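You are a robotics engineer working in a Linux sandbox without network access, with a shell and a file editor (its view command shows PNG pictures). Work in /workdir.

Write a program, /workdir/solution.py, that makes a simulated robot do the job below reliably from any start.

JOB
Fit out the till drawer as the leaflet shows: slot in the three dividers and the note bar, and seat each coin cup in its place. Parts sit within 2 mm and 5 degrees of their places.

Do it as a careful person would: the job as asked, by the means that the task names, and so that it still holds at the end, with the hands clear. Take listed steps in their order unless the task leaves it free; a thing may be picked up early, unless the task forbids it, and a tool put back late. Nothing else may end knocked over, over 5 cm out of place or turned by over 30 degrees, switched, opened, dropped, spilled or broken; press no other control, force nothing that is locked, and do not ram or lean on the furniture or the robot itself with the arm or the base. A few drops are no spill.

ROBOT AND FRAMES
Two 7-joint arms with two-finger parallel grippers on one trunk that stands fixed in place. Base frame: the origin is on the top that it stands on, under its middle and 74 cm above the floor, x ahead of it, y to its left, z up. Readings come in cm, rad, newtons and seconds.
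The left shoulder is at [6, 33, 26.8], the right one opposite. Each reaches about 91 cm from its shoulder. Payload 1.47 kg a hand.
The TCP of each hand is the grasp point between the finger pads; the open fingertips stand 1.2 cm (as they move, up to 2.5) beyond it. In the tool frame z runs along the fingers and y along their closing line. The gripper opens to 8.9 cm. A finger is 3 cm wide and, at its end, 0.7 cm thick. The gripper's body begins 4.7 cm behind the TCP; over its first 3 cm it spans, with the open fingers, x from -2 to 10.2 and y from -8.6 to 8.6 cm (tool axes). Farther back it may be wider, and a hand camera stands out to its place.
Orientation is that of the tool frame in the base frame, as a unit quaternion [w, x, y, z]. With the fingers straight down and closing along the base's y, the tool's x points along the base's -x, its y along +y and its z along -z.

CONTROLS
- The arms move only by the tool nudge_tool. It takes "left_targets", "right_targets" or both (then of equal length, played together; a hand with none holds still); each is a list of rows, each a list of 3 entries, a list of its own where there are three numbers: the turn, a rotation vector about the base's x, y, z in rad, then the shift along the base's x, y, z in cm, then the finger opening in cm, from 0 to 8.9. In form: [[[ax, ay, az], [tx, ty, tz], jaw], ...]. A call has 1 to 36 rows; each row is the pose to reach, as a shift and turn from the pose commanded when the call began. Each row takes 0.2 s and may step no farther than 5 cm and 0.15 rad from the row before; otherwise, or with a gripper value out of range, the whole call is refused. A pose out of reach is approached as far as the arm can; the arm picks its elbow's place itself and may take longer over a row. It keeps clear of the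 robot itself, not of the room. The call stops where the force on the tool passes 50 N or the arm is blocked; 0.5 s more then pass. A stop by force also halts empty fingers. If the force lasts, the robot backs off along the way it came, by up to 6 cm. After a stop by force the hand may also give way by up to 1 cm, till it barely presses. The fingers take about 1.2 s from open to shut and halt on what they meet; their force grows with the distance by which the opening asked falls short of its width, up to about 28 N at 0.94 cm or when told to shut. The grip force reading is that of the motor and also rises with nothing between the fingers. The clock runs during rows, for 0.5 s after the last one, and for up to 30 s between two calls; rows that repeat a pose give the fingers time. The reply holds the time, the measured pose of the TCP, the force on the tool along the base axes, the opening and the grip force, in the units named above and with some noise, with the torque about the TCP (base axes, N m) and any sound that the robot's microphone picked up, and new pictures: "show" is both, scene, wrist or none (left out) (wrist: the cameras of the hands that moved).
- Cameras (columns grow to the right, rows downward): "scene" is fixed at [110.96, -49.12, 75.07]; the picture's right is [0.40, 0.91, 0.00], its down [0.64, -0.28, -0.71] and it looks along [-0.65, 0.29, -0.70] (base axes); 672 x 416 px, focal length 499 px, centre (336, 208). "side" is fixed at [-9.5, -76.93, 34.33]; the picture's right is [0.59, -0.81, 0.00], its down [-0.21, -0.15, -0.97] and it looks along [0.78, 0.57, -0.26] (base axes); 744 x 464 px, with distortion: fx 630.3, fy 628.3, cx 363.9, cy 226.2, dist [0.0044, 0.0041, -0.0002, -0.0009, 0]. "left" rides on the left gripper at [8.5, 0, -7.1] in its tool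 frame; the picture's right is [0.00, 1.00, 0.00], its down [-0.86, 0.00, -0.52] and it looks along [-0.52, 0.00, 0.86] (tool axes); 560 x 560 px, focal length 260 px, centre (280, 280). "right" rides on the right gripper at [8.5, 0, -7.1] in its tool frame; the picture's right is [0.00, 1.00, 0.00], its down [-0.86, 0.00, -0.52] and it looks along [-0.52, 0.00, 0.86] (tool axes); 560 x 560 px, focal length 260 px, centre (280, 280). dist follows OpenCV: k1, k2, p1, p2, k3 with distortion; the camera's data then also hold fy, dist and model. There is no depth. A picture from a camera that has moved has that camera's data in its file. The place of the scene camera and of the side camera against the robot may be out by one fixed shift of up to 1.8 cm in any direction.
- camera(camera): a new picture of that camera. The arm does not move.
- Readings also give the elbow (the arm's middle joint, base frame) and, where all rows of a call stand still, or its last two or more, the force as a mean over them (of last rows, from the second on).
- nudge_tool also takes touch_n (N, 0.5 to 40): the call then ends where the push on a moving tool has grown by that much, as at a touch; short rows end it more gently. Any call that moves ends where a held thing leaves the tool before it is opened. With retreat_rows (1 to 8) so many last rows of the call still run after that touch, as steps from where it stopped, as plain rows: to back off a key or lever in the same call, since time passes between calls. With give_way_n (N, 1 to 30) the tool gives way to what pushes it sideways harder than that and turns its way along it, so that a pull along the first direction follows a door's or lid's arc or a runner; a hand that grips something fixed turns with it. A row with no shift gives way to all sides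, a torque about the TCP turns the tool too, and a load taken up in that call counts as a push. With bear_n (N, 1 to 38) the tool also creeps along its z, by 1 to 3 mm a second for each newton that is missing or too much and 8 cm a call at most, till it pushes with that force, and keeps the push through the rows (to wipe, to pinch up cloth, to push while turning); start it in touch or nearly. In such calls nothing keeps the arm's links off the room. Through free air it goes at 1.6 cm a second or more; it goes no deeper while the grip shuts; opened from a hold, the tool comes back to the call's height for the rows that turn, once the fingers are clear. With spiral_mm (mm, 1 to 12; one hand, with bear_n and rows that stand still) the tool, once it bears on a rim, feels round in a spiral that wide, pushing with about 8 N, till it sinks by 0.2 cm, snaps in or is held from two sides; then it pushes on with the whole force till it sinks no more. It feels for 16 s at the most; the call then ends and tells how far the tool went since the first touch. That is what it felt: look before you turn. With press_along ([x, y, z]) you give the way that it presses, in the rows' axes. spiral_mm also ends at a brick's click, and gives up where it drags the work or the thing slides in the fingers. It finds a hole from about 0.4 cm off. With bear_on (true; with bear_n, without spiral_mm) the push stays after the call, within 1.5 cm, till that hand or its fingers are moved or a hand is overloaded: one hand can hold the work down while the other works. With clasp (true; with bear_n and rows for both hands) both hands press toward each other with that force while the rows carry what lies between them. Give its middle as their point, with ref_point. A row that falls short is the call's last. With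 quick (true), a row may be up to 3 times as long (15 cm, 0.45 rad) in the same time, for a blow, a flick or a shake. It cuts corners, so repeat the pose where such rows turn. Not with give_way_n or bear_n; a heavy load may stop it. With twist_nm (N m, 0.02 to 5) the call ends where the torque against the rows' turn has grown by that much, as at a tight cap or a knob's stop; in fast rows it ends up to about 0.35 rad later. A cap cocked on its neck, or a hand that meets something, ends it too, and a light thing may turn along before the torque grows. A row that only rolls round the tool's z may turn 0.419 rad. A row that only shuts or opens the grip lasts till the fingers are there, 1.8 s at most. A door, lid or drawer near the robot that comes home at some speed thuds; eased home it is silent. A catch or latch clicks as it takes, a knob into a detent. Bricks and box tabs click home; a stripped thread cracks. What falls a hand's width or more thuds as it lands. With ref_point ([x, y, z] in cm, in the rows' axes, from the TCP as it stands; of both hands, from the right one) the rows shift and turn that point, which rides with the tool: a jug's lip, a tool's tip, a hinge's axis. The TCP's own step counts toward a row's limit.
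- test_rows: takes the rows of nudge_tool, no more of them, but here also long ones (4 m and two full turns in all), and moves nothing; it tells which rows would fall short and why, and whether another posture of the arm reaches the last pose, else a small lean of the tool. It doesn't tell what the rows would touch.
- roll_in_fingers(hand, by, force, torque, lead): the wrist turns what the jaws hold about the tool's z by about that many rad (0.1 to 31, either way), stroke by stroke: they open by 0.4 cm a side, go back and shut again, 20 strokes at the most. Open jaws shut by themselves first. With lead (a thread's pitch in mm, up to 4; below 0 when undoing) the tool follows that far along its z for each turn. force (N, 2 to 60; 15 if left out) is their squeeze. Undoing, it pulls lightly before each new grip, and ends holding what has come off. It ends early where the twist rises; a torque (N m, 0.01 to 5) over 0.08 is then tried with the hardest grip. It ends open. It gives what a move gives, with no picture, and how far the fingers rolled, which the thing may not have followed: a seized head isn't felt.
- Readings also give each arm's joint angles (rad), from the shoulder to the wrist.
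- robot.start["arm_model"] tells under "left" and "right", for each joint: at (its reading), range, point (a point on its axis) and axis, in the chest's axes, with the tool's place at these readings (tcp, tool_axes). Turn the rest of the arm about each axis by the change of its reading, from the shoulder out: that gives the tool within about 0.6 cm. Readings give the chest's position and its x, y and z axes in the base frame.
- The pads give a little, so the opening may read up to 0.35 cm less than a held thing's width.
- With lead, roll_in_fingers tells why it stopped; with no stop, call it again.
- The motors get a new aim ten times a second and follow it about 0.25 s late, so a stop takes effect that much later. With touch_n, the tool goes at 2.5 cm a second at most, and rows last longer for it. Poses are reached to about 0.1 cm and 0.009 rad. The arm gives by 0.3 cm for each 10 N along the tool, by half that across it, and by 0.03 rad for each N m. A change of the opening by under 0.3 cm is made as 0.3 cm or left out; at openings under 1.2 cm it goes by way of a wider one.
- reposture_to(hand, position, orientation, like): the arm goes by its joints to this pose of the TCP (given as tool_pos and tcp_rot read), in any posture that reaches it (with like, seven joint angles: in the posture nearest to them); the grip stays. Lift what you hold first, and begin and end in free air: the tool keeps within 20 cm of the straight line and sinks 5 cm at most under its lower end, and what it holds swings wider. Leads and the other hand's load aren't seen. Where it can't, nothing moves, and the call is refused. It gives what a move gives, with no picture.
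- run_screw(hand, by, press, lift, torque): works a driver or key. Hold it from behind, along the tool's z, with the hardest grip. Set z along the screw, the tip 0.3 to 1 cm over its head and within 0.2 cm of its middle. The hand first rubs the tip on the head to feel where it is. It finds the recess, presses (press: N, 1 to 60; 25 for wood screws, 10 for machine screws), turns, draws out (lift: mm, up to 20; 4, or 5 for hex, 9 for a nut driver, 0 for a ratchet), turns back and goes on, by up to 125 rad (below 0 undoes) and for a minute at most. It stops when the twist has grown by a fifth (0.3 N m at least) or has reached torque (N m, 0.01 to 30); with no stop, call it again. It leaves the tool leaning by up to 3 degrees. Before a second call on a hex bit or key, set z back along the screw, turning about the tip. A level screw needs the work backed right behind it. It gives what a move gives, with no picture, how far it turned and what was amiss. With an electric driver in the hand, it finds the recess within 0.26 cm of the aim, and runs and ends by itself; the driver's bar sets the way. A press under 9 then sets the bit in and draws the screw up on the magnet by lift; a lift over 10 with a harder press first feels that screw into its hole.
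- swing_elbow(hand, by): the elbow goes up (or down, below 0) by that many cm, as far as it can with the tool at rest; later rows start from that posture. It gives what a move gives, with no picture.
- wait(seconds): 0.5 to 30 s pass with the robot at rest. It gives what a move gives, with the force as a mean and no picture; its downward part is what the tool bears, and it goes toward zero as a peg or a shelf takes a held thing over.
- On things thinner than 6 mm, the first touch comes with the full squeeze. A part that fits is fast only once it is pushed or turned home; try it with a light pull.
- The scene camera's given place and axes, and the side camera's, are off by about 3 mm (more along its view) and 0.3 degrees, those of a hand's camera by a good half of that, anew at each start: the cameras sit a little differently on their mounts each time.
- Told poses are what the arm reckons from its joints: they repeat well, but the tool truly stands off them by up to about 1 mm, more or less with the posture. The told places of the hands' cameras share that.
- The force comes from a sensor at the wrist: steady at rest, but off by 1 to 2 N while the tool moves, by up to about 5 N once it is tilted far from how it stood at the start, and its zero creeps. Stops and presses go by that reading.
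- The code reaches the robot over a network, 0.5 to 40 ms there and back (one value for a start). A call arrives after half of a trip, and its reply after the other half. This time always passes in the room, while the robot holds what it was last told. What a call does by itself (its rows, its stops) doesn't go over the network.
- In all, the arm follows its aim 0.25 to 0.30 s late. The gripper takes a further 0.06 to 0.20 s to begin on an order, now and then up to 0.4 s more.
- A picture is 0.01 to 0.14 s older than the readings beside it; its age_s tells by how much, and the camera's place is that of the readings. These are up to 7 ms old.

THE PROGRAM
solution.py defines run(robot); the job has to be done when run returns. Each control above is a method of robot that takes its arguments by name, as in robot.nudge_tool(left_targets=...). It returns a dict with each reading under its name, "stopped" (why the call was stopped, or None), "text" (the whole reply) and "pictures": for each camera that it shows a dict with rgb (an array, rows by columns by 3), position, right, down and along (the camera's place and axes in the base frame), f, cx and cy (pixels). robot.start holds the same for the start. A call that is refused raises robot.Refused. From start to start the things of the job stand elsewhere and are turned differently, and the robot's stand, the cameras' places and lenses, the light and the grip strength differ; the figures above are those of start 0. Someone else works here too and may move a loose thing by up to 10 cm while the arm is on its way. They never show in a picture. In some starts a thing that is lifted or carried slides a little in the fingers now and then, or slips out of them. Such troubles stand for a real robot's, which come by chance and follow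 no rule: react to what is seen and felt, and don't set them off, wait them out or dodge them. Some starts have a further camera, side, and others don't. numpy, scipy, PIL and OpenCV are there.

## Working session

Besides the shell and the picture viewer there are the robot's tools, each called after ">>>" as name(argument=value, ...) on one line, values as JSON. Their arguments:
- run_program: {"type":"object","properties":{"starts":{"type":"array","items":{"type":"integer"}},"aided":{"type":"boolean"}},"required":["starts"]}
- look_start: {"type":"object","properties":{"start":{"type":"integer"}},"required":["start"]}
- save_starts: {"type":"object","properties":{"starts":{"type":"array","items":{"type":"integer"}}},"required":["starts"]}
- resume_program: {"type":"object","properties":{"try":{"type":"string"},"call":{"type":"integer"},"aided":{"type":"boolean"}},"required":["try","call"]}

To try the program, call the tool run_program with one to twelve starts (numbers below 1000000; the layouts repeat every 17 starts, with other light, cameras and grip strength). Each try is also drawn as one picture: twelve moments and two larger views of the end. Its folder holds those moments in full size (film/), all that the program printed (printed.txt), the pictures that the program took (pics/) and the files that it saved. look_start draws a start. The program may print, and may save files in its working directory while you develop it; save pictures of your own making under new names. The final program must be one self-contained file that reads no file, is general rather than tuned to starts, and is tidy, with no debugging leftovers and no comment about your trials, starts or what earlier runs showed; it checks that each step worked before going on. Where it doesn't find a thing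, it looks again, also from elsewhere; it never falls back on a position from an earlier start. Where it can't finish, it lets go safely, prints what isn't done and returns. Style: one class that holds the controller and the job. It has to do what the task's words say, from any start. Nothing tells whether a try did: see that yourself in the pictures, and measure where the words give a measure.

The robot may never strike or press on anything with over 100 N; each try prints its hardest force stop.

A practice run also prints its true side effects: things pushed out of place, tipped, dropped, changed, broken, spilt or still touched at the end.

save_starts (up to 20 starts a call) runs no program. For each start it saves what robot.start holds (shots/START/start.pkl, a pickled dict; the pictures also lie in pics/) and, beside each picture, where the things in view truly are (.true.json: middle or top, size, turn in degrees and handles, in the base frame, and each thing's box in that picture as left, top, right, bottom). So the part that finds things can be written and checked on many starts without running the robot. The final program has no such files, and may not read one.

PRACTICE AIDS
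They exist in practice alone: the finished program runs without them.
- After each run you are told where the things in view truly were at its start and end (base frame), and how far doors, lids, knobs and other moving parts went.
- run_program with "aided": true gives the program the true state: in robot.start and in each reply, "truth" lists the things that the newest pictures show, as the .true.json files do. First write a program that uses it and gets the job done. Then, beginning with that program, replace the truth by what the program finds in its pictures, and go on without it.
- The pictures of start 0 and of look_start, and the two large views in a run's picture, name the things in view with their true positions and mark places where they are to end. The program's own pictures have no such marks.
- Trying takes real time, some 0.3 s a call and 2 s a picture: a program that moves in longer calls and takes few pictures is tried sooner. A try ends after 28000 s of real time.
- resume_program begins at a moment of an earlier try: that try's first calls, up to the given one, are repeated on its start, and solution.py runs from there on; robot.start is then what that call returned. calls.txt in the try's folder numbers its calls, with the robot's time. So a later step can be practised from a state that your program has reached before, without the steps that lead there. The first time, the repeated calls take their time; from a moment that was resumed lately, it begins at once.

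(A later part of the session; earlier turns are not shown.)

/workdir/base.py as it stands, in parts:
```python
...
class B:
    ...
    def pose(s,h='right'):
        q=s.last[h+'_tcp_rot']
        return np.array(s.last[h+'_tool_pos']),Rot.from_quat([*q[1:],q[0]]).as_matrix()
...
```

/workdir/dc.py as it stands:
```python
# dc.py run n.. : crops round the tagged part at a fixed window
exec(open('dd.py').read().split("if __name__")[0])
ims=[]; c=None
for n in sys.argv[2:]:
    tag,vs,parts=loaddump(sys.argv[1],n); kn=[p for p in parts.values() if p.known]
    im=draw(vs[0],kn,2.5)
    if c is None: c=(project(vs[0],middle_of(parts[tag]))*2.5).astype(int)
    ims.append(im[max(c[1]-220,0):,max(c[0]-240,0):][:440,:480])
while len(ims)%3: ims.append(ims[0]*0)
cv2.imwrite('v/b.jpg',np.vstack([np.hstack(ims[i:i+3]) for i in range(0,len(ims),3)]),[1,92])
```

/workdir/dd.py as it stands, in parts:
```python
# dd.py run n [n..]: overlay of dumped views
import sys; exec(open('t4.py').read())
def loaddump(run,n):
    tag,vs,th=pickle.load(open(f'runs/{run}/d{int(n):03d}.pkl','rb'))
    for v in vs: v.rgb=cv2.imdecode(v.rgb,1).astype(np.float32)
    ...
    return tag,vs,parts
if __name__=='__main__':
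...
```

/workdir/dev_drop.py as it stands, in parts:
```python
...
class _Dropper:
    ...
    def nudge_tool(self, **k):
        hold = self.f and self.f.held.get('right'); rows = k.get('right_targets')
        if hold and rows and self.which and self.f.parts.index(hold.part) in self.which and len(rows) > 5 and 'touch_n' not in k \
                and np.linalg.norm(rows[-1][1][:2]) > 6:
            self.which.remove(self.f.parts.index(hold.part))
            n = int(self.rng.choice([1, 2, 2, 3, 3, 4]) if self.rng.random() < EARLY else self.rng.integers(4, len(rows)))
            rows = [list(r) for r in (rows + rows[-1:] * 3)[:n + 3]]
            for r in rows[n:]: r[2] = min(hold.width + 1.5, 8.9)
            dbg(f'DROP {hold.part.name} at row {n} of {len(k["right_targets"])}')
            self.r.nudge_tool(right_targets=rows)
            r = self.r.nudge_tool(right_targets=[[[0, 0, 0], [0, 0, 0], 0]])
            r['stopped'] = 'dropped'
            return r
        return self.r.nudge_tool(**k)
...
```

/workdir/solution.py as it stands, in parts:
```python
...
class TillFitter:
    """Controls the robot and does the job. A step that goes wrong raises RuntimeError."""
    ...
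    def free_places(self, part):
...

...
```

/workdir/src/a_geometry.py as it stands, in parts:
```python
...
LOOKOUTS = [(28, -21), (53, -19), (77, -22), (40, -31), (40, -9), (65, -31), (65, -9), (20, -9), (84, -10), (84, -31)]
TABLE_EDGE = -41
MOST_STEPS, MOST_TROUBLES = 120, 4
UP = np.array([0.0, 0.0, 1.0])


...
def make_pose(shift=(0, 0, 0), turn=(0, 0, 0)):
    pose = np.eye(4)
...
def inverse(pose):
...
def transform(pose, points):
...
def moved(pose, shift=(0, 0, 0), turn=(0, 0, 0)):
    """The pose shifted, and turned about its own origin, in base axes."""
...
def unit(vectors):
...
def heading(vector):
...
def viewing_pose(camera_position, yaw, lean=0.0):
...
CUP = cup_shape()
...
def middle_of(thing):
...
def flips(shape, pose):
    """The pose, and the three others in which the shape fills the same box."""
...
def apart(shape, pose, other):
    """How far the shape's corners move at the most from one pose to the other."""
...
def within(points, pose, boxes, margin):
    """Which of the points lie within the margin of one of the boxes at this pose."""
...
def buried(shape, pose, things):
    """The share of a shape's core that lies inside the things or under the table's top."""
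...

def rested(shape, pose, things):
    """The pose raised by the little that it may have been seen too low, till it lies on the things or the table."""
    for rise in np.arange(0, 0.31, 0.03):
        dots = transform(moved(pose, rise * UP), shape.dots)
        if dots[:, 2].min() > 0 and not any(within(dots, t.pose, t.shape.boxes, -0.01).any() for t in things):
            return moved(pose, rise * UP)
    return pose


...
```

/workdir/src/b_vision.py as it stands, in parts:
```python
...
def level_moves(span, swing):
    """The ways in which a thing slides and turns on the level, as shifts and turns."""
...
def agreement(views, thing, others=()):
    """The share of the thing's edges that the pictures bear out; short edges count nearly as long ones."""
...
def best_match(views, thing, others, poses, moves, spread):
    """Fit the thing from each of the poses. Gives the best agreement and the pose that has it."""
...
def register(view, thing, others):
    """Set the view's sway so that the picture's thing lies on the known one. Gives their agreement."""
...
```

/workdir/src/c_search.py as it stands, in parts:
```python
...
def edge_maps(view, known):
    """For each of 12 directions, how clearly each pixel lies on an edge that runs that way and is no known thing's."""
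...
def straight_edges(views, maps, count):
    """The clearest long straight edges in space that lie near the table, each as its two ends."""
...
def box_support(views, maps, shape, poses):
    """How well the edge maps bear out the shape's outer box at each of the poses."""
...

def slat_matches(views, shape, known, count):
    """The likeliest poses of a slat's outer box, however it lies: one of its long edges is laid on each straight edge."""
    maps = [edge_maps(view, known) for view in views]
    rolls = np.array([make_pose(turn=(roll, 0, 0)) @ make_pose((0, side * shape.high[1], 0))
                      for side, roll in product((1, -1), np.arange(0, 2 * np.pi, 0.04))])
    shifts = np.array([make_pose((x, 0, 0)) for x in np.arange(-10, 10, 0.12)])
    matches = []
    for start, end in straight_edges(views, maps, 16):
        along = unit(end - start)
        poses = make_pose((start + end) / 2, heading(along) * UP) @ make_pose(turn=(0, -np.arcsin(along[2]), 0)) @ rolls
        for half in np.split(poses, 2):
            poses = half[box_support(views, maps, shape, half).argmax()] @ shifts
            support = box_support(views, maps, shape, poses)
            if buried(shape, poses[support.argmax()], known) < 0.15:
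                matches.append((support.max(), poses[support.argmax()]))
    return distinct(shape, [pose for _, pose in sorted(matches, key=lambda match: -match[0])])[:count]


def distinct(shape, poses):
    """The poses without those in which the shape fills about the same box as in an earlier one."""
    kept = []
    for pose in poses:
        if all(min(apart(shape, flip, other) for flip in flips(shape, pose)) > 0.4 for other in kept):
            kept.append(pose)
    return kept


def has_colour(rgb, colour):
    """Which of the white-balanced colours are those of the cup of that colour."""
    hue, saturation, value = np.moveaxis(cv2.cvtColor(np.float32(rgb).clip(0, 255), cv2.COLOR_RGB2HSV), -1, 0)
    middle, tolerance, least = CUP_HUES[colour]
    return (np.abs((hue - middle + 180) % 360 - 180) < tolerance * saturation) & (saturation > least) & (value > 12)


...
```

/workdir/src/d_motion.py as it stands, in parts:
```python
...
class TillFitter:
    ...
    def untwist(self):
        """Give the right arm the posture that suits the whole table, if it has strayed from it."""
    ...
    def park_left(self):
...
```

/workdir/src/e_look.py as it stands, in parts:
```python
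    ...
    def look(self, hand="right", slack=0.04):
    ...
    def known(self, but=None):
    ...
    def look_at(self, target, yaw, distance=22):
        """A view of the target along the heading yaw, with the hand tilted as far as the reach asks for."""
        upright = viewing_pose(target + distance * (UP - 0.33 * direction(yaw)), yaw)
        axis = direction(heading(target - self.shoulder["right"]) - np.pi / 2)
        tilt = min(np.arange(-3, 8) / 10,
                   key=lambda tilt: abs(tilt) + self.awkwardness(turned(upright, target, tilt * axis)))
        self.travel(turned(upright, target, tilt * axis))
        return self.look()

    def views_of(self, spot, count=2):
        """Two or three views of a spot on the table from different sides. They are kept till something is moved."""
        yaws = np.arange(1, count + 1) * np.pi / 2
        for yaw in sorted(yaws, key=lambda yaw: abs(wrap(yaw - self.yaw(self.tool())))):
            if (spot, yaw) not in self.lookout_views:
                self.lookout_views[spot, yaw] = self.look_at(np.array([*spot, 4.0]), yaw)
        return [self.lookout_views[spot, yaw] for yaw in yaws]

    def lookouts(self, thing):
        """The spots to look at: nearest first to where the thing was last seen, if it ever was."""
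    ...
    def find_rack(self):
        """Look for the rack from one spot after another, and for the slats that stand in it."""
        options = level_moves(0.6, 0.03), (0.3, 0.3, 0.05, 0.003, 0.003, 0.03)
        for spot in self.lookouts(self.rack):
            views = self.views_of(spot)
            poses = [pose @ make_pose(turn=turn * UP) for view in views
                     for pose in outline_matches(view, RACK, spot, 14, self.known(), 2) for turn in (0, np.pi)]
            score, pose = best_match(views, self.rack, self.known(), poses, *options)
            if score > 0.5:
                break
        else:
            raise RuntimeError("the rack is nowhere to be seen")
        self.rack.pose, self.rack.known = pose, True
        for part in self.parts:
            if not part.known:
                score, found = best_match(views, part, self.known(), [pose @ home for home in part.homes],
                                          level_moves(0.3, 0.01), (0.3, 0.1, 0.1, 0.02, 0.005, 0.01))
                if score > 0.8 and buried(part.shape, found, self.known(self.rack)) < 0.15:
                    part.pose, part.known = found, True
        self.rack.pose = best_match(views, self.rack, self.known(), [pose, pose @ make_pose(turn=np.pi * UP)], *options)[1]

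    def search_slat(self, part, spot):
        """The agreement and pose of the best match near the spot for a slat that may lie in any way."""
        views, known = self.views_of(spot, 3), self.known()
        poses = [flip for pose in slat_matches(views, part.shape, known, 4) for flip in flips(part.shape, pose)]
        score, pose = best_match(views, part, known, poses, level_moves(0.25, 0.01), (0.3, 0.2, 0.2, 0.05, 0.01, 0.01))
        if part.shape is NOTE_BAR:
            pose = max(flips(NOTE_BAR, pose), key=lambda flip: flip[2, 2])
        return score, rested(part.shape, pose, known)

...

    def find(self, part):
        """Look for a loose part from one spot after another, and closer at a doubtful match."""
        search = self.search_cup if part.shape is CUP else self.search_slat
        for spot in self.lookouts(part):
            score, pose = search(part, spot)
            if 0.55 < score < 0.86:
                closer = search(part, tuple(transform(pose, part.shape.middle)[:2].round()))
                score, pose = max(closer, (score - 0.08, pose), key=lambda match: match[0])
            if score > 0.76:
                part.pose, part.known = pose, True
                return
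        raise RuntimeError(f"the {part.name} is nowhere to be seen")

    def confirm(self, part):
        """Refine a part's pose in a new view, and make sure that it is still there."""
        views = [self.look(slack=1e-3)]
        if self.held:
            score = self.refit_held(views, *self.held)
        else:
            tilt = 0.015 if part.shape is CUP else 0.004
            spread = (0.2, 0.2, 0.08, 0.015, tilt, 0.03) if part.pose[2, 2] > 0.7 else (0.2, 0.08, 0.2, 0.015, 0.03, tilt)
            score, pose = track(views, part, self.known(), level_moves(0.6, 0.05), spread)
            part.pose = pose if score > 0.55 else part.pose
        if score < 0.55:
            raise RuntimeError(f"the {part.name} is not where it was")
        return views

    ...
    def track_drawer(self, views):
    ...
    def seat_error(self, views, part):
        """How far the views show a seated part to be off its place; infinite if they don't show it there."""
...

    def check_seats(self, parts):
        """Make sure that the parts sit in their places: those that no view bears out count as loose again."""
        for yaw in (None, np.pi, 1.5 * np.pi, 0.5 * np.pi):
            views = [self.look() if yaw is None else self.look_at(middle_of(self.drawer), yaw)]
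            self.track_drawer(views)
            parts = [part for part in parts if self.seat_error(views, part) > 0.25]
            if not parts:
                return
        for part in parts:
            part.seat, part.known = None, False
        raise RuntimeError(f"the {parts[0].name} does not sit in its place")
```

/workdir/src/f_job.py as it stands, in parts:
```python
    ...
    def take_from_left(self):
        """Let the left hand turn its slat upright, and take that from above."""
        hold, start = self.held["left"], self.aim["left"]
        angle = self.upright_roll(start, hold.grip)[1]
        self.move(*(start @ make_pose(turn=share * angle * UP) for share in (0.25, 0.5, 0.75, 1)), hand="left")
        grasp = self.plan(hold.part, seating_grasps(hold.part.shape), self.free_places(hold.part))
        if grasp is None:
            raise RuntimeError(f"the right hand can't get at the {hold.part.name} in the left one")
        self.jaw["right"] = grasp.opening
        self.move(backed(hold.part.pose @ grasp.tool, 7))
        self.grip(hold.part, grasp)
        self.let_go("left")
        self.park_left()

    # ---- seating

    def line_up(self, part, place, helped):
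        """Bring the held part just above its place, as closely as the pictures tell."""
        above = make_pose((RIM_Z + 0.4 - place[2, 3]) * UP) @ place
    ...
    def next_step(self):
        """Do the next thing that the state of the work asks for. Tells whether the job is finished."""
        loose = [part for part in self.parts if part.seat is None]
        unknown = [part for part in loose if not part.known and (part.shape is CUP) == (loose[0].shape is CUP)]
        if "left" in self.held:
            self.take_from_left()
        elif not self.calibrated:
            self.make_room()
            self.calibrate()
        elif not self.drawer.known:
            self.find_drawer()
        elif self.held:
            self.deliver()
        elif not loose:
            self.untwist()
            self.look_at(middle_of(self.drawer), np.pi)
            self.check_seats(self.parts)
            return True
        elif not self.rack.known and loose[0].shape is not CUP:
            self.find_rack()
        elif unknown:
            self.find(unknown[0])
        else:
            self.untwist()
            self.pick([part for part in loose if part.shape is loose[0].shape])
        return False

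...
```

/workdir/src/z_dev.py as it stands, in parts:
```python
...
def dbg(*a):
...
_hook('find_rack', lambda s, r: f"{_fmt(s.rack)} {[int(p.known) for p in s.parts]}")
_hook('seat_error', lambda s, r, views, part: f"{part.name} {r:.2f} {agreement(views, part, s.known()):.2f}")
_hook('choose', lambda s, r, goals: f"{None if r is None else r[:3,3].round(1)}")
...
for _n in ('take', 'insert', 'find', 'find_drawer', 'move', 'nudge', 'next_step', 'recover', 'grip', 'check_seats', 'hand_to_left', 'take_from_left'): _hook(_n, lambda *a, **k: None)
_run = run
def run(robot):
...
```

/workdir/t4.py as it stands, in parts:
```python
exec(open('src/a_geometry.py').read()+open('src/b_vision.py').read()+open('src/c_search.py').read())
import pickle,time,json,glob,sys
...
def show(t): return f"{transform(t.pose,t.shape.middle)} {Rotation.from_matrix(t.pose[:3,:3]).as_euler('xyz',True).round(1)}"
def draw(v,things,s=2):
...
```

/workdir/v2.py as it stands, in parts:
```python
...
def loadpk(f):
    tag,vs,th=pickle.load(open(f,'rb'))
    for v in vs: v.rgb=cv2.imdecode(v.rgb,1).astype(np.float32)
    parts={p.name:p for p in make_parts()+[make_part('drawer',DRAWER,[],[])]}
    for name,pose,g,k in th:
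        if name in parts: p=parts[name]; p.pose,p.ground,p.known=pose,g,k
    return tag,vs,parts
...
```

```bash
cd /workdir; sed -i "s/make_parts()+\[make_part('drawer',DRAWER,\[\],\[\])\]/make_parts()+[make_part('drawer',DRAWER),make_part('rack',RACK)]/" dd.py v2.py dc.py; python - <<'EOF'
exec(open('v2.py').read().split("if __name__")[0])
tag,vs,parts=loadpk('runs/019_start11/d001.pkl')
for p in parts.values():
    if p.known: print(p.name,show(p),round(agreement(vs[:2],p,[q for q in parts.values() if q.known]),2))
kn=[p for p in parts.values() if p.known]
cv2.imwrite('v/b.jpg',np.hstack([cv2.resize(draw(v,kn)[:900],None,fx=.55,fy=.55,interpolation=cv2.INTER_AREA) for v in vs]),[1,92])
part=parts['second note divider']; rack=parts['rack']
for h in part.homes:
    s,f=best_match(vs[:2],part,kn,[rack.pose@h],level_moves(0.3,0.01),(0.3,0.1,0.1,0.02,0.005,0.01)); print(round(s,2),transform(f,part.shape.middle),round(np.degrees(heading(f[:3,0]))),round(buried(part.shape,f,[k for k in kn if k is not rack]),2))
EOF
```

```text
coin divider [ 26.36 -21.82   2.71] [ 0.8 -0.1 92.5] 0.89
first note divider [ 30.71 -21.58   2.8 ] [  0.1  -0.1 -87.6] 0.93
note bar [ 35.13 -21.45   3.43] [-0.5  0.1 92.5] 0.84
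drawer [ 52.99 -17.37   2.8 ] [-0.   0.   1.2] 0.8
rack [ 28.62 -21.73   1.27] [0.1 0.2 2.5] 0.81
0.9 [ 22.08 -21.96   2.75] 92 0.0
0.77 [ 22.08 -21.97   2.75] -87 0.0
0.75 [ 26.4  -21.62   2.78] 93 0.99
0.71 [ 26.43 -22.05   2.79] -88 0.99
0.76 [ 30.71 -21.58   2.78] 93 0.99
0.89 [ 30.7  -21.6    2.73] -87 0.92
0.42 [ 35.27 -21.52   2.68] 92 0.54
0.4 [ 35.27 -21.53   2.68] -88 0.54
```

View /workdir/v/b.jpg

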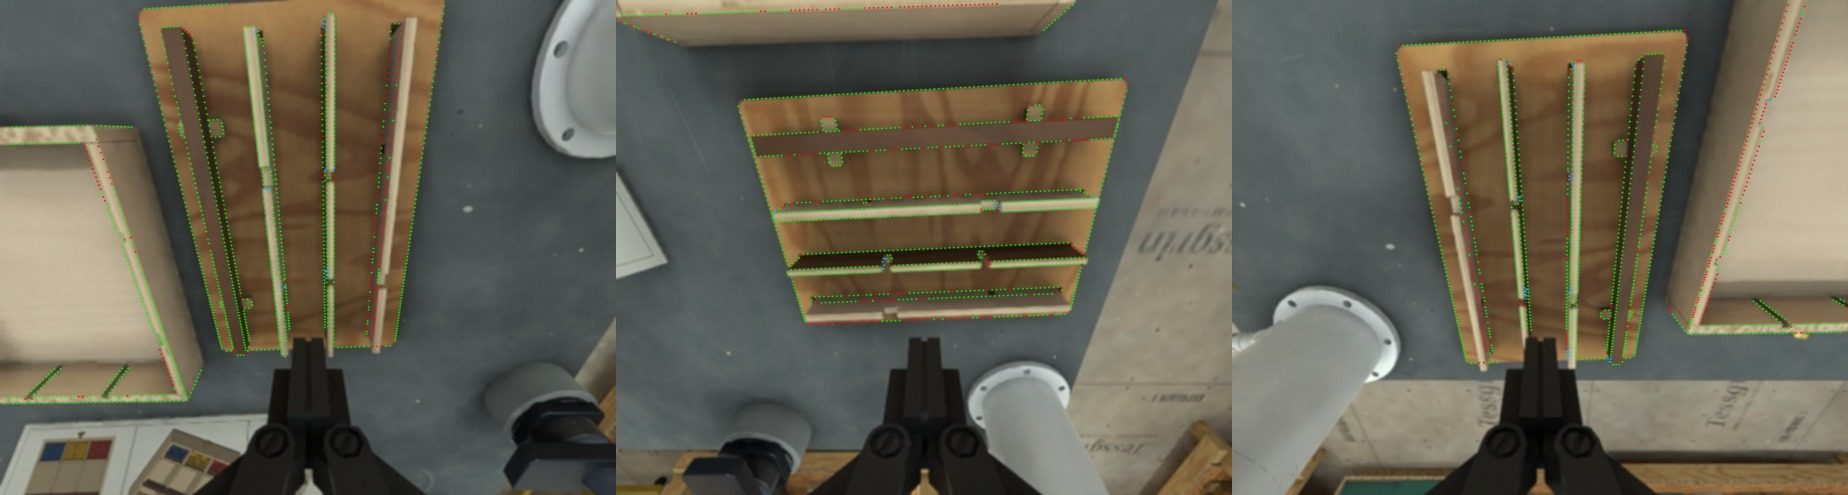

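```bash
cd /workdir; python - <<'EOF'
p='src/e_look.py'; s=open(p).read()
old=s[s.index("            if not part.known:\n                score, found"):s.index("        self.rack.pose = best_match")]
new='''            if not part.known:
                homes = [pose @ home for home in part.homes if buried(part.shape, pose @ home, self.known(self.rack)) < 0.15]
                score, found = best_match(views, part, self.known(), homes,
                                          level_moves(0.3, 0.01), (0.3, 0.1, 0.1, 0.02, 0.005, 0.01))
                if score > 0.8:
                    part.pose, part.known = found, True
'''
s=s.replace(old,new); open(p,'w').write(s)
exec(open('v2.py').read().split("if __name__")[0])
tag,vs,parts=loadpk('runs/019_start11/d001.pkl')
kn=[p for p in parts.values() if p.known]; part=parts['second note divider']
maps=[edge_maps(v,kn) for v in vs]
for e in straight_edges(vs,maps,16)[:8]: print(e.ravel())
true=make_pose((22.08,-21.96,.5),np.radians(92.5)*UP)
print('true',box_support(vs,maps,part.shape,true[None]),buried(part.shape,true,kn))
for q in slat_matches(vs,part.shape,kn,4):
    part.pose=q; print(show(part),box_support(vs,maps,part.shape,q[None]),buried(part.shape,q,kn))
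EOF
cat t11.py
```

```text
[ 40.39  -4.52   0.2   40.86 -28.21   0.35]
[ 21.02 -17.79   2.9   21.98 -33.71   3.8 ]
[ 21.74 -34.38   3.05  21.12 -18.57   3.2 ]
[ 20.99 -17.84   2.75  21.91 -33.78   3.5 ]
[ 21.19 -18.11   3.35  21.87 -33.82   3.35]
[ 22.89 -33.22   5.    22.15 -18.74   4.85]
[ 21.54 -18.89   4.7   22.18 -33.93   4.7 ]
[ 21.3  -10.56   5.    21.54 -17.44   4.85]
true [35.81] 0.0
[ 20.9  -21.92   3.1 ] [-149.2    0.6   92.9] [37.93] 0.018115942028985508
[ 19.   -21.69   3.64] [-75.8  -1.2  92.3] [34.86] 0.0
[ 19.13 -21.69   4.01] [-75.8  -0.5  92.2] [33.78] 0.0
[ 19.17 -22.08   3.99] [ 75.6  -3.2 -86.5] [32.61] 0.0
# offline: general slat search on the practice drops
exec(open('v2.py').read().split("if __name__")[0])
RK={2:(29.6,-23.2,4),3:(26.9,-19.1,17),5:(29.5,-20.4,-3),7:(27.9,-21.1,17),10:(29.4,-21.3,-8),14:(29.3,-22.3,6),16:(28.6,-21.8,0),4:(25.5,-19.3,8),6:(29.4,-23.5,-3),9:(29.8,-21.1,-6),13:(28.5,-22,-2),17:(29.1,-21.5,6)}
TR={2:(53,-21,3.6,176),3:(28.6,-18,2.1,-69),5:(40,-19.7,1.4,87),7:(28,-21.8,4.1,107),10:(33.9,-21.3,4.1,82),14:(24.7,-23.2,4.1,96),16:(29.4,-27.5,2.1,114),4:(30.2,-18.6,3.5,-82),6:(55.8,-20.1,5.4,180),9:(49.1,-20.9,4.2,28),13:(39,-22.4,.6,87),17:(31.5,-20.9,2.1,-82)}
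def scene(s):
    tag,vs,parts=loadpk(f'data/drop{s}.pkl')
    rack=make_part('rack',RACK); rack.pose=make_pose((*RK[s][:2],0),np.radians(RK[s][2])*UP); rack.known=True
    known=[p for p in parts.values() if p.known]+[rack]
    for p in known:
        if p.shape is not DRAWER and middle_of(p)[0]<42: p.pose=best_match(vs,p,known,[p.pose],level_moves(.4,.03),(.3,.3,.05,.003,.003,.03))[1]
    return vs,parts[tag],known
if __name__=='__main__':
  ims=[]; res={}
  for s in [int(a) for a in sys.argv[1:]] or TR:
    vs,part,known=scene(s); t0=time.time()
    poses=slat_matches(vs,part.shape,known,4); t1=time.time()
    m=[best_match(vs,part,known,[f],level_moves(.25,.01),(.3,.2,.2,.05,.01,.01)) for p in poses for f in flips(part.shape,p)]
    a,part.pose=max(m,key=lambda m:m[0]); res[s]=part.pose
    print(s,part.name[:6],f"{a:.2f}",show(part),TR[s],np.array([x[0] for x in m]).reshape(-1,4).max(1),np.array([x[0] for x in m[:4]]),f"{t1-t0:.1f}+{time.time()-t1:.1f}s",flush=True)
    ims.append(cv2.resize(draw(vs[0],known+[part])[80:800,120:1000],None,fx=.5,fy=.5,interpolation=cv2.INTER_AREA))
  if len(res)==12: pickle.dump(res,open('data/found.pkl','wb'))
  while len(ims)%4: ims.append(ims[0]*0)
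  cv2.imwrite('v/b.jpg',np.vstack([np.hstack(ims[i:i+4]) for i in range(0,len(ims),4)]),[1,92])
```

```bash
cd /workdir; python - <<'EOF'
p='src/c_search.py'; s=open(p).read()
old=s[s.index("def slat_matches"):s.index("def distinct")]
new='''def slat_matches(views, shape, known, count):
    """The likeliest poses of a slat's outer box, with one of its long edges on a straight edge of the views.

    It is tried flat, on edge and at the slant that fits best.
    """
    maps = [edge_maps(view, known) for view in views]
    rolls = np.array([[make_pose(turn=(roll, 0, 0)) @ make_pose((0, side * shape.high[1], 0))
                       for roll in np.arange(160) * np.pi / 80] for side in (1, -1)])
    shifts = np.array([make_pose((x, 0, 0)) for x in np.arange(-10, 10, 0.12)])
    matches = []
    for start, end in straight_edges(views, maps, 16):
        along = unit(end - start)
        line = make_pose((start + end) / 2, heading(along) * UP) @ make_pose(turn=(0, -np.arcsin(along[2]), 0))
        for rolled in line @ rolls:
            for pose in (rolled[box_support(views, maps, shape, rolled).argmax()], *rolled[::40]):
                support = box_support(views, maps, shape, pose @ shifts)
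                matches.append((support.max(), pose @ shifts[support.argmax()]))
    poses = (pose for _, pose in sorted(matches, key=lambda match: -match[0]))
    return list(islice(distinct(shape, (pose for pose in poses if lies_on(shape, pose, known))), count))


'''
s=s.replace(old,new)
old=s[s.index("def distinct"):s.index("def has_colour")]
new='''def distinct(shape, poses):
    """The poses without those in which the shape fills about the same box as in an earlier one."""
    kept = []
    for pose in poses:
        if all(min(apart(shape, flip, other) for flip in flips(shape, pose)) > 0.4 for other in kept):
            kept.append(pose)
            yield pose


'''
s=s.replace(old,new); open(p,'w').write(s)
p='src/a_geometry.py'; s=open(p).read()
s=s.replace('''def rested(shape, pose, things):''','''def lies_on(shape, pose, things):
    """Whether a shape at this pose about rests on the things or the table: neither inside them nor in the air."""
    dots = transform(moved(pose, -0.3 * UP), shape.dots)
    touches = dots[:, 2].min() < 0.3 or any(within(dots, t.pose, t.shape.boxes, 0.3).any() for t in things)
    return touches and buried(shape, pose, things) < 0.15


def rested(shape, pose, things):''')
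open(p,'w').write(s)
exec(open('v2.py').read().split("if __name__")[0])
tag,vs,parts=loadpk('runs/019_start11/d001.pkl')
kn=[p for p in parts.values() if p.known]; part=parts['second note divider']
for q in slat_matches(vs,part.shape,kn,8):
    part.pose=q; print(show(part),box_support(vs,maps:=[edge_maps(v,kn) for v in vs],part.shape,q[None]),round(best_match(vs,part,kn,flips(part.shape,q),level_moves(.25,.01),(.3,.2,.2,.05,.01,.01))[0],2))
EOF
sed -i 's/known,4); t1/known,8); t1/; s/,np.array(\[x\[0\] for x in m\[:4\]\])//' t11.py; python t11.py
```

```text
[ 20.88 -21.92   3.12] [-148.5    0.6   92.9] [37.52] 0.77
[ 21.97 -22.04   2.45] [180.    0.  -87.6] [37.3] 0.91
[ 19.08 -22.03   3.68] [ 78.8  -2.7 -86.7] [32.19] 0.23
[ 18.88 -22.16   3.11] [-74.3  -1.2  92.3] [30.77] 0.24
[ 19.08 -22.96   3.51] [ 74.3  -3.2 -86.5] [29.98] 0.27
[ 18.79 -21.97   2.84] [ 78.8   6.4 -89.5] [27.67] 0.23
[ 22.15 -23.14   4.82] [18.  -1.2 92.3] [26.29] 0.57
[ 21.27 -22.83   4.27] [-15.7   6.4 -89.5] [24.92] 0.35
2 coin d 0.93 [ 52.93 -21.08   3.45] [-89.  -13.3 175.8] (53, -21, 3.6, 176) [0.93 0.91 0.81 0.93 0.84 0.57 0.46 0.37] 10.4+3.4s
3 first  0.98 [ 28.54 -17.95   1.98] [-89.5  -0.  -68.7] (28.6, -18, 2.1, -69) [0.98 0.98 0.98 0.97 0.98 0.8  0.98 0.97] 8.9+4.2s
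5 second 0.94 [ 39.99 -19.71   1.23] [-59.4  -0.3  86.9] (40, -19.7, 1.4, 87) [0.93 0.93 0.93 0.93 0.79 0.93 0.94 0.93] 6.8+2.9s
7 coin d 0.94 [ 27.98 -21.82   3.94] [ -0.4   0.2 -72.6] (28, -21.8, 4.1, 107) [0.94 0.39 0.5  0.53 0.58 0.43 0.49 0.52] 6.7+3.3s
10 coin d 0.97 [ 33.78 -21.37   3.9 ] [ 1.1  0.1 81.6] (33.9, -21.3, 4.1, 82) [0.91 0.97 0.91 0.76 0.63 0.96 0.67 0.7 ] 8.0+3.4s
14 second 0.96 [ 24.64 -23.15   3.93] [ 0.4 -0.1 96.4] (24.7, -23.2, 4.1, 96) [0.96 0.96 0.96 0.68 0.94 0.7  0.74 0.56] 8.0+4.6s
16 second 0.97 [ 29.4  -27.53   1.99] [-89.9   0.  113.9] (29.4, -27.5, 2.1, 114) [0.97 0.97 0.97 0.97 0.97 0.83 0.95 0.96] 7.6+2.5s
4 first  0.95 [ 30.23 -18.63   3.28] [-48.6   0.1 -82.3] (30.2, -18.6, 3.5, -82) [0.94 0.72 0.82 0.95 0.75 0.58 0.62 0.58] 5.9+4.6s
6 coin d 0.95 [ 55.63 -20.16   5.16] [-1.2 13.2 -0.6] (55.8, -20.1, 5.4, 180) [0.81 0.8  0.67 0.73 0.76 0.95 0.66 0.57] 7.9+2.4s
9 coin d 0.92 [ 49.11 -20.9    4.1 ] [92.8 16.  27.9] (49.1, -20.9, 4.2, 28) [0.91 0.91 0.92 0.91 0.59 0.68 0.86 0.68] 9.1+4.7s
13 note b 0.94 [ 38.98 -22.51   0.41] [ 86.7   0.4 -92.5] (39, -22.4, 0.6, 87) [0.94 0.82 0.69 0.9  0.71 0.75 0.73 0.93] 9.1+2.6s
17 first  0.98 [ 31.45 -20.98   2.01] [ 90.2  -0.2 -82.2] (31.5, -20.9, 2.1, -82) [0.98 0.84 0.97 0.93 0.72 0.68 0.76 0.72] 5.8+2.2s
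```

```bash
cd /workdir; grep -B9 -A0 '!! grip' runs/019_start15/dev.txt | cut -c1-200; echo; grep -B7 -A8 '!! confirm' runs/019_start15/dev.txt | cut -c1-170; echo; grep -B6 -A9 '!! confirm' runs/019_start4/dev.txt | cut -c1-170; echo; grep -B16 '!! move' runs/019_start11/dev.txt | cut -c1-170; grep -h search_cup runs/019*/dev.txt | awk '{printf "%s ", $7}'; echo;  grep -h seat_error runs/019*/dev.txt | awk '{printf "%s/%s ", $(NF-1), $NF}'
```

```text
[114] seat_error: first note divider 0.10 0.76
[114] plan: second note divider None
[114] plan: second note divider tool [-3.  -0.  -0.9] z [0. 0. 1.] w 0.6/2.2
[120] travel: [ 24. -22.  13.] [ 0.1 -0.6  0.3  2.8  0.3  1.2 -1.4] roll -1.1
[120] confirm: second note divider [ 20.7  -24.86   2.92] [161.8   0.8 -88. ] 0.89 d14
[125] feel_to: short 0.07 F [-0.3, 0.1, 0.3] T [-0.03, -0.07, 0.02] w 2.21 
[125] confirm: second note divider [ 20.75 -24.87   2.9 ] [161.8   0.8 -88. ] 0.62 d15
[126] set_jaw: right 0.0 -> 0.88 F [2.4, 0.4, 0.9] [-0.1, -0.7, 0.2]
[128] set_jaw: right 2.2 -> 2.24 F [-0.5, -0.2, -0.4] [-0.2, -0.6, 0.4]
[130] !! grip: the fingers missed the second note divider | None w 2.24 [ 23.48 -21.92  11.64] [0.15, -0.546, 0.291, 2.834, 0.291, 1.155, -1.393] d16

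[271] set_jaw: right 1.7 -> 1.67 F [-0.3, 0.1, -0.1] [-0.4, -0.8, 0.5]
[272] seat_error: yellow cup 0.16 0.67
[272] plan: red cup None
[272] plan: blue cup tool [0.1 0.  3.9] z [-0.1  0.  -1. ] w 0.5/1.9
[276] travel: [ 73. -23.  12.] [ 0.1  0.8  0.1  1.3 -0.2  1.   0.4] roll 0.3
[276] confirm: blue cup [ 73.78 -23.49   3.61] [ -0.3  -0.3 170.4] 0.97 d35
[281] feel_to: short 0.06 F [-0.1, 0.0, -0.2] T [-0.01, -0.01, 0.01] w 2.01 
[281] !! confirm: the blue cup is not where it was | None w 2.01 [ 73.69 -23.53   5.08] [0.059, 0.874, 0.127, 1.292, -0.155, 0.892, 0.396] d36
[282] set_jaw: right 1.9 -> 2.01 F [-0.3, 0.1, -0.2] [-0.3, -0.8, 0.5]
[290] travel: [ 53. -19.  26.] [ 0.1  0.1  0.2  1.9 -0.   1.2  0.3] roll 0.3
[296] travel: [ 76. -12.  17.] [ 0.2  0.6  0.2  1.5 -0.2  0.5  0.4] roll 0.3
[301] travel: [ 77. -11.  17.] [ 0.4  0.7 -0.1  1.4  0.1  0.5  1.8] roll 1.9
[301] search_cup: red cup (84, -10) 0.91 [82.77 -8.17  3.29] [ 0.2 21.3 65.1]
[305] travel: [ 73. -21.  18.] [ 0.3  0.5 -0.1  1.6  0.1  0.8  1.7] roll 1.7
[309] travel: [ 73. -22.  18.] [ 0.1  0.6  0.1  1.4 -0.1  1.   0.2] roll 0.2
[309] search_cup: blue cup (77, -22) 0.96 [ 76.95 -30.56   3.61] [ -0.2  -0.4 170.1] d37

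[277] measure_held: d43 off [0.06 0.33 1.05] [ 4.7  8.8 -4.7] ag 0.85 0.92 grip [-0.58  0.05  3.86]
[279] set_jaw: right 1.7 -> 1.66 F [-0.1, 0.1, 0.3] [0.3, 0.2, -0.5]
[280] seat_error: blue cup 0.13 0.78
[280] plan: yellow cup None
[280] plan: yellow cup tool [0.  0.3 3. ] z [ 0.   -0.29 -0.96] w 5.4/7.2
[287] travel: [ 76. -35.  11.] [ 0.1  0.7 -0.1  1.5  0.1  0.7 -0.1] roll -0.0
[287] !! confirm: the yellow cup is not where it was | None w 7.22 [ 75.91 -34.79  10.99] [0.056, 0.705, -0.11, 1.484, 0.138, 0.658, -0.117] d44
[293] travel: [ 53. -19.  26.] [ 0.3  0.1 -0.1  1.9  0.   1.2  0.3] roll 0.3
[299] travel: [ 77. -31.  17.] [ 0.1  0.6 -0.1  1.5  0.1  0.6 -0. ] roll 0.0
[304] travel: [ 78. -30.  18.] [ 0.3  0.7 -0.4  1.4  0.3  0.7  1.4] roll 1.6
[304] search_cup: yellow cup (84, -31) 0.99 [ 78.81 -31.81   3.65] [-0.   0.2 91.4]
[304] plan: yellow cup None
[310] travel: [ 28. -20.  19.] [ 0.8 -0.8 -0.2  2.8 -0.2  1.1  2.3] roll 2.1
[313] travel: [ 27. -21.  19.] [ 1.1 -0.9 -0.5  2.8 -0.4  1.3  0.9] roll 0.5
[313] find_rack: [ 25.62 -19.29   1.26] [0.  0.  7.8] [1, 1, 1, 1, 1, 1, 1]
[313] plan: yellow cup tool [0.  0.3 3. ] z [ 0.   -0.29 -0.96] w 5.4/7.2

[772] set_jaw: right 1.7 -> 1.68 F [0.3, -0.2, 0.7] [-0.5, -0.2, 0.1]
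[774] seat_error: yellow cup 0.12 0.46
[774] plan: red cup None
[774] plan: blue cup None
[774] plan: red cup tool [0.  0.9 3.2] z [ 0.   -0.77 -0.63] w 5.4/7.2
[779] travel: [78. -9. 10.] [ 0.6  0.9 -0.4  1.3 -0.4  0.5  1. ] roll 0.5
[779] confirm: red cup [ 82.74 -10.85   3.27] [13.9  3.6 76.5] 0.96 d69
[784] feel_to: short 0.05 F [1.2, -1.2, 0.9] T [0.18, 0.24, 0.08] w 7.2 
[784] confirm: red cup [ 82.78 -10.85   3.31] [14.   3.5 76.2] 0.87 d70
[786] set_jaw: right 0.0 -> 5.52 F [1.3, -1.1, 1.0] [-0.6, -0.1, -0.3]
[788] choose: None
[788] choose: [ 27.3 -14.8   1.8]
[795] travel: [ 28. -15.  10.] [ 0.3  0.6 -0.3  2.2 -2.4 -1.2  0.2] roll -1.7
[798] feel_to: short 0.40 F [0.0, -0.7, 1.7] T [0.04, -0.03, -0.02] w 5.47 stopped in row 13 (rig
[800] set_jaw: right 6.7 -> 6.68 F [-0.1, -0.2, 0.7] [-0.9, -0.2, -0.1]
[808] travel: [ 27. -21.  19.] [-0.9 -0.6  1.   2.4 -2.5 -1.1  2.9] roll 0.5
[810] !! move: the right hand did not get to [ 28.  -19.8  19. ] | None w 6.68 [ 27.38 -20.48  18.94] [-1.388, -1.319, 1.044, 2.522, -2.145, -1.655, 3.061] d71
0.94 0.93 0.98 0.92 0.98 0.93 0.97 0.94 0.98 0.96 0.89 0.95 0.97 0.91 0.96 0.92 0.89 0.93 0.98 0.99 0.97 
0.07/0.82 0.09/0.70 0.04/0.80 0.02/0.82 0.12/0.46 0.09/0.30 0.07/0.76 0.09/0.90 0.07/0.79 0.09/0.85 0.13/0.69 0.20/0.67 0.16/0.60 0.11/0.73 0.09/0.84 0.16/0.75 0.07/0.87 0.02/0.87 0.09/0.52 0.09/0.87 0.08/0.69 0.24/0.92 0.12/0.84 0.11/0.85 0.25/0.82 0.16/0.84 0.44/0.69 0.17/0.75 0.23/0.85 0.12/0.68 0.20/0.64 0.10/0.76 0.13/0.32 0.08/0.62 0.16/0.67 0.07/0.81 0.11/0.81 0.13/0.89 0.08/0.80 0.09/0.80 0.12/0.84 0.51/0.64 0.07/0.68 0.47/0.74 0.14/0.62 0.48/0.69 0.08/0.65 0.11/0.67 0.09/0.75 0.13/0.90 0.06/0.87 0.14/0.59 0.13/0.78 0.07/0.48 0.28/0.93 0.18/0.91 0.22/0.85 0.15/0.95 0.10/0.92 0.10/0.76 0.15/0.86 0.30/0.94 0.13/0.94 
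```

```bash
cd /workdir; python - <<'EOF'
p='src/e_look.py'; s=open(p).read()
old=s[s.index("    def find(self, part):"):s.index("    def confirm(")]
new='''    def find(self, part):
        """Look for a loose part from one spot after another, and closer at a doubtful match."""
        search, matches = self.search_cup if part.shape is CUP else self.search_slat, []
        for spot in self.lookouts(part):
            matches.append(search(part, spot))
            if 0.55 < matches[-1][0] < SURE_MATCH:
                matches.append(search(part, tuple(transform(matches[-1][1], part.shape.middle)[:2].round())))
            score, pose = max(matches, key=lambda match: match[0])
            if score >= SURE_MATCH:
                break
        if score < 0.75:
            raise RuntimeError(f"the {part.name} is nowhere to be seen")
        part.pose, part.known = pose, True

'''
s=s.replace(old,new)
s=s.replace("slat_matches(views, part.shape, known, 4)","slat_matches(views, part.shape, known, 10)")
s=s.replace('''        yaws = np.arange(1, count + 1) * np.pi / 2
''','''        yaws = (np.pi / 2, np.pi, 4.2)[:count]
''')
s=s.replace('''        upright = viewing_pose(target''','''        self.untwist()
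        upright = viewing_pose(target''')
old=s[s.index("    def check_seats("):]
new='''    def check_seats(self, parts):
        """Make sure from three sides that the parts sit in their places; those that don't count as loose again."""
        views = self.views_of(tuple(middle_of(self.drawer)[:2].round()), 3)
        self.track_drawer(views[1:2])
        for view in views:
            register(view, self.drawer, self.known())
            view.slack = 1e-3
        astray = [part for part in parts if self.seat_error(views, part) > 0.3]
        for part in astray:
            part.seat, part.known = None, False
        if astray:
            raise RuntimeError(f"the {astray[0].name} does not sit in its place")
'''
s=s.replace(old,new); open(p,'w').write(s)
p='src/f_job.py'; s=open(p).read()
s=s.replace('''            self.park_left()
        self.check_seats([part])
''','''            self.park_left()
        views = [self.look(slack=1e-3)]
        self.track_drawer(views)
        if self.seat_error(views, part) > 0.25:
            self.check_seats([part])
''')
s=s.replace('''            self.untwist()
            self.look_at(middle_of(self.drawer), np.pi)
            self.check_seats(self.parts)
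''','''            self.check_seats(self.parts)
''')
open(p,'w').write(s)
p='src/a_geometry.py'; s=open(p).read()
s=s.replace("TABLE_EDGE = -41\n","TABLE_EDGE = -41\n# The share of its edges that the pictures must bear out for a match to end a search.\nSURE_MATCH = 0.87\n")
open(p,'w').write(s)
p='src/z_dev.py'; s=open(p).read()
s=s.replace('''f"{part.name} {r:.2f} {agreement(views, part, s.known()):.2f}")''','''f"{part.name} {r:.2f} {agreement(views, part, s.known()):.2f} n{len(views)}")''')
open(p,'w').write(s)
EOF
grep -n "search_slat" runs/019_start15/dev.txt | cut -c1-150; for s in 2 3 4 5 6 7 9 10 13 14 16 17; do echo $s $(tail -1 runs/018_start$s/calls.txt | cut -c1-60) $(ls runs/018_start$s/d*.pkl | tail -1); done
```

```text
9:[41] search_slat: second note divider (28, -21) 0.87 [ 20.86 -24.89   3.06] [162.1   0.6 -88.1] d1
2 33 72.5 s camera runs/018_start2/d004.pkl
3 60 108.2 s camera runs/018_start3/d010.pkl
4 61 105.9 s camera runs/018_start4/d010.pkl
5 90 152.2 s camera runs/018_start5/d016.pkl
6 33 74.3 s camera runs/018_start6/d004.pkl
7 34 77.1 s camera runs/018_start7/d004.pkl
9 33 74.0 s camera runs/018_start9/d004.pkl
10 35 72.7 s camera runs/018_start10/d004.pkl
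13 113 170.8 s camera runs/018_start13/d022.pkl
14 86 137.9 s camera runs/018_start14/d016.pkl
16 89 145.1 s camera runs/018_start16/d017.pkl
17 60 109.1 s camera runs/018_start17/d010.pkl
```

```bash
cd /workdir; python - <<'EOF'
p='src/e_look.py'; s=open(p).read()
s=s.replace('''        score, pose = best_match(views, part, known, poses, level_moves(0.25, 0.01), (0.3, 0.2, 0.2, 0.05, 0.01, 0.01))
''','''        score, pose = best_match(views, part, known, self.free_places(part) + poses, level_moves(0.25, 0.01),
                                 (0.3, 0.2, 0.2, 0.05, 0.01, 0.01))
''')
s=s.replace('''        part.pose, part.known = pose, True

    def confirm''','''        part.pose, part.known = pose, True
        for place in self.free_places(part):
            if apart(part.shape, pose, place) < 0.25:
                part.pose, part.seat = place, inverse(self.drawer.pose) @ place

    def confirm''')
open(p,'w').write(s)
p='src/z_dev.py'; s=open(p).read()
s=s[:s.index("_run = run")]+'''
class _Proxy:
    """Counts calls; in practice it may also open the jaws on the way, to try the recovery."""
    def __init__(s, r):
        s.r, s.n, s.f, s.drops = r, 0, None, []
    def __getattr__(s, name):
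        a = getattr(s.r, name)
        if name in ('start', 'Refused'): return a
        def call(**k):
            s.n += 1
            return a(**k)
        return call
    def nudge_tool(s, **k):
        hold = s.f.held.get('right'); rows = k.get('right_targets'); s.n += 1
        if hold and rows and s.f.parts.index(hold.part) in s.drops and len(rows) > 5 and 'touch_n' not in k and np.linalg.norm(rows[-1][1][:2]) > 6:
            s.drops.remove(s.f.parts.index(hold.part))
            n = int(s.rng.choice([1, 2, 2, 3, 3, 4]) if s.rng.random() < EARLY else s.rng.integers(4, len(rows)))
            rows = [list(r) for r in (rows + rows[-1:] * 3)[:n + 3]]
            for r in rows[n:]: r[2] = min(hold.width + 1.5, 8.9)
            dbg(f'DROP {hold.part.name} at row {n} of {len(k["right_targets"])}')
            s.r.nudge_tool(right_targets=rows); s.n += 1
            return dict(s.r.nudge_tool(right_targets=[[[0, 0, 0], [0, 0, 0], 0]]), stopped='dropped')
        return s.r.nudge_tool(**k)
def _things(f): return (f.drawer, f.rack, *f.parts)
def _save(f):
    st = {k: v for k, v in vars(f).items() if k not in ('robot', 'drawer', 'rack', 'parts', 'held', 'lookout_views')}
    st['reading'] = {k: v for k, v in f.reading.items() if k != 'pictures'}
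    held = {h: {**vars(o), 'part': f.parts.index(o.part)} for h, o in f.held.items()}
    _pk.dump((st, [{k: v for k, v in vars(t).items() if k not in ('shape', 'places', 'homes')} for t in _things(f)], held, f.robot.n), open(f's{f.robot.n}.pkl', 'wb'))
    dbg(f'STEP {f.robot.n}')
def _load(f, blob):
    st, things, held, f.robot.n = _pk.loads(blob)
    vars(f).update(st)
    for t, d in zip(_things(f), things): vars(t).update(d)
    f.held = {h: SimpleNamespace(**{**o, 'part': f.parts[o['part']]}) for h, o in held.items()}
_step = TillFitter.next_step
TillFitter.next_step = lambda f: (_save(f), _step(f))[1]
STATE, CHANCE, SEED, EARLY, TEST = None, [0] * 7, 0, 0.55, None
def snapshot(f, name, cam='scene'):
    cv2.imwrite(name + '.jpg', np.asarray(f.robot.camera(camera=cam)['pictures'][cam]['rgb'])[:, :, ::-1])
def run(robot):
    t0 = _time.time()
    try:
        r = _Proxy(robot)
        if STATE:
            robot.start.update({**_pk.loads(STATE)[0]['reading'], 'arm_model': {h: {'point': [[6, y, 0]]} for h, y in (('left', 33), ('right', -33))}})
        f = r.f = TillFitter(r)
        if STATE: _load(f, STATE)
        r.rng = np.random.default_rng(int(abs(np.sum(f.reading['right_joint angles'])) * 1e4) + (0 if STATE else int(np.asarray(robot.start['pictures']['scene']['rgb']).sum())) + SEED)
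        r.drops = [i for i in range(7) if r.rng.random() < CHANCE[i]]
        TEST(f) if TEST else f.run()
    except Exception:
        dbg(_tb.format_exc()); print('CRASH')
    dbg('real', round(_time.time() - t0), 'cpu', round(_time.process_time()))
'''
s=s.replace("_pk.dump((st,","_pk.dump((st,").replace("f.parts.index(hold.part)","[p is hold.part for p in s.f.parts].index(True)").replace("s.[p is","[p is").replace("f.parts.index(o.part)","[p is o.part for p in f.parts].index(True)")
open(p,'w').write(s)
EOF
cat > rs.sh <<'EOF'
#!/bin/sh
# rs.sh RUN CALL ['extra python'] : dev build that resumes with the state saved at "STEP CALL" of that run
cd /workdir; ./build.sh
python -c "print('STATE =', open('runs/$1/s$2.pkl','rb').read())" >> solution.py
printf '%s\n' "$3" >> solution.py
python -c "import ast;ast.parse(open('solution.py').read())"
EOF
grep -n "index(True)" src/z_dev.py | cut -c1-150; sed -i 's/MOST_STEPS, MOST_TROUBLES = 120, 4/MOST_STEPS, MOST_TROUBLES = 120, 6/' src/a_geometry.py
./build.sh; echo 'CHANCE=[.5,.4,.4,.4,0,0,0];SEED=1' >> solution.py
```

```text
66:        if hold and rows and [p is hold.part for p in s.f.parts].index(True) in s.drops and len(rows) > 5 and 'touch_n' not in k and np.linalg.norm
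67:            s.drops.remove([p is hold.part for p in s.f.parts].index(True))
79:    held = {h: {**vars(o), 'part': [p is o.part for p in f.parts].index(True)} for h, o in f.held.items()}
1689 solution.py
```

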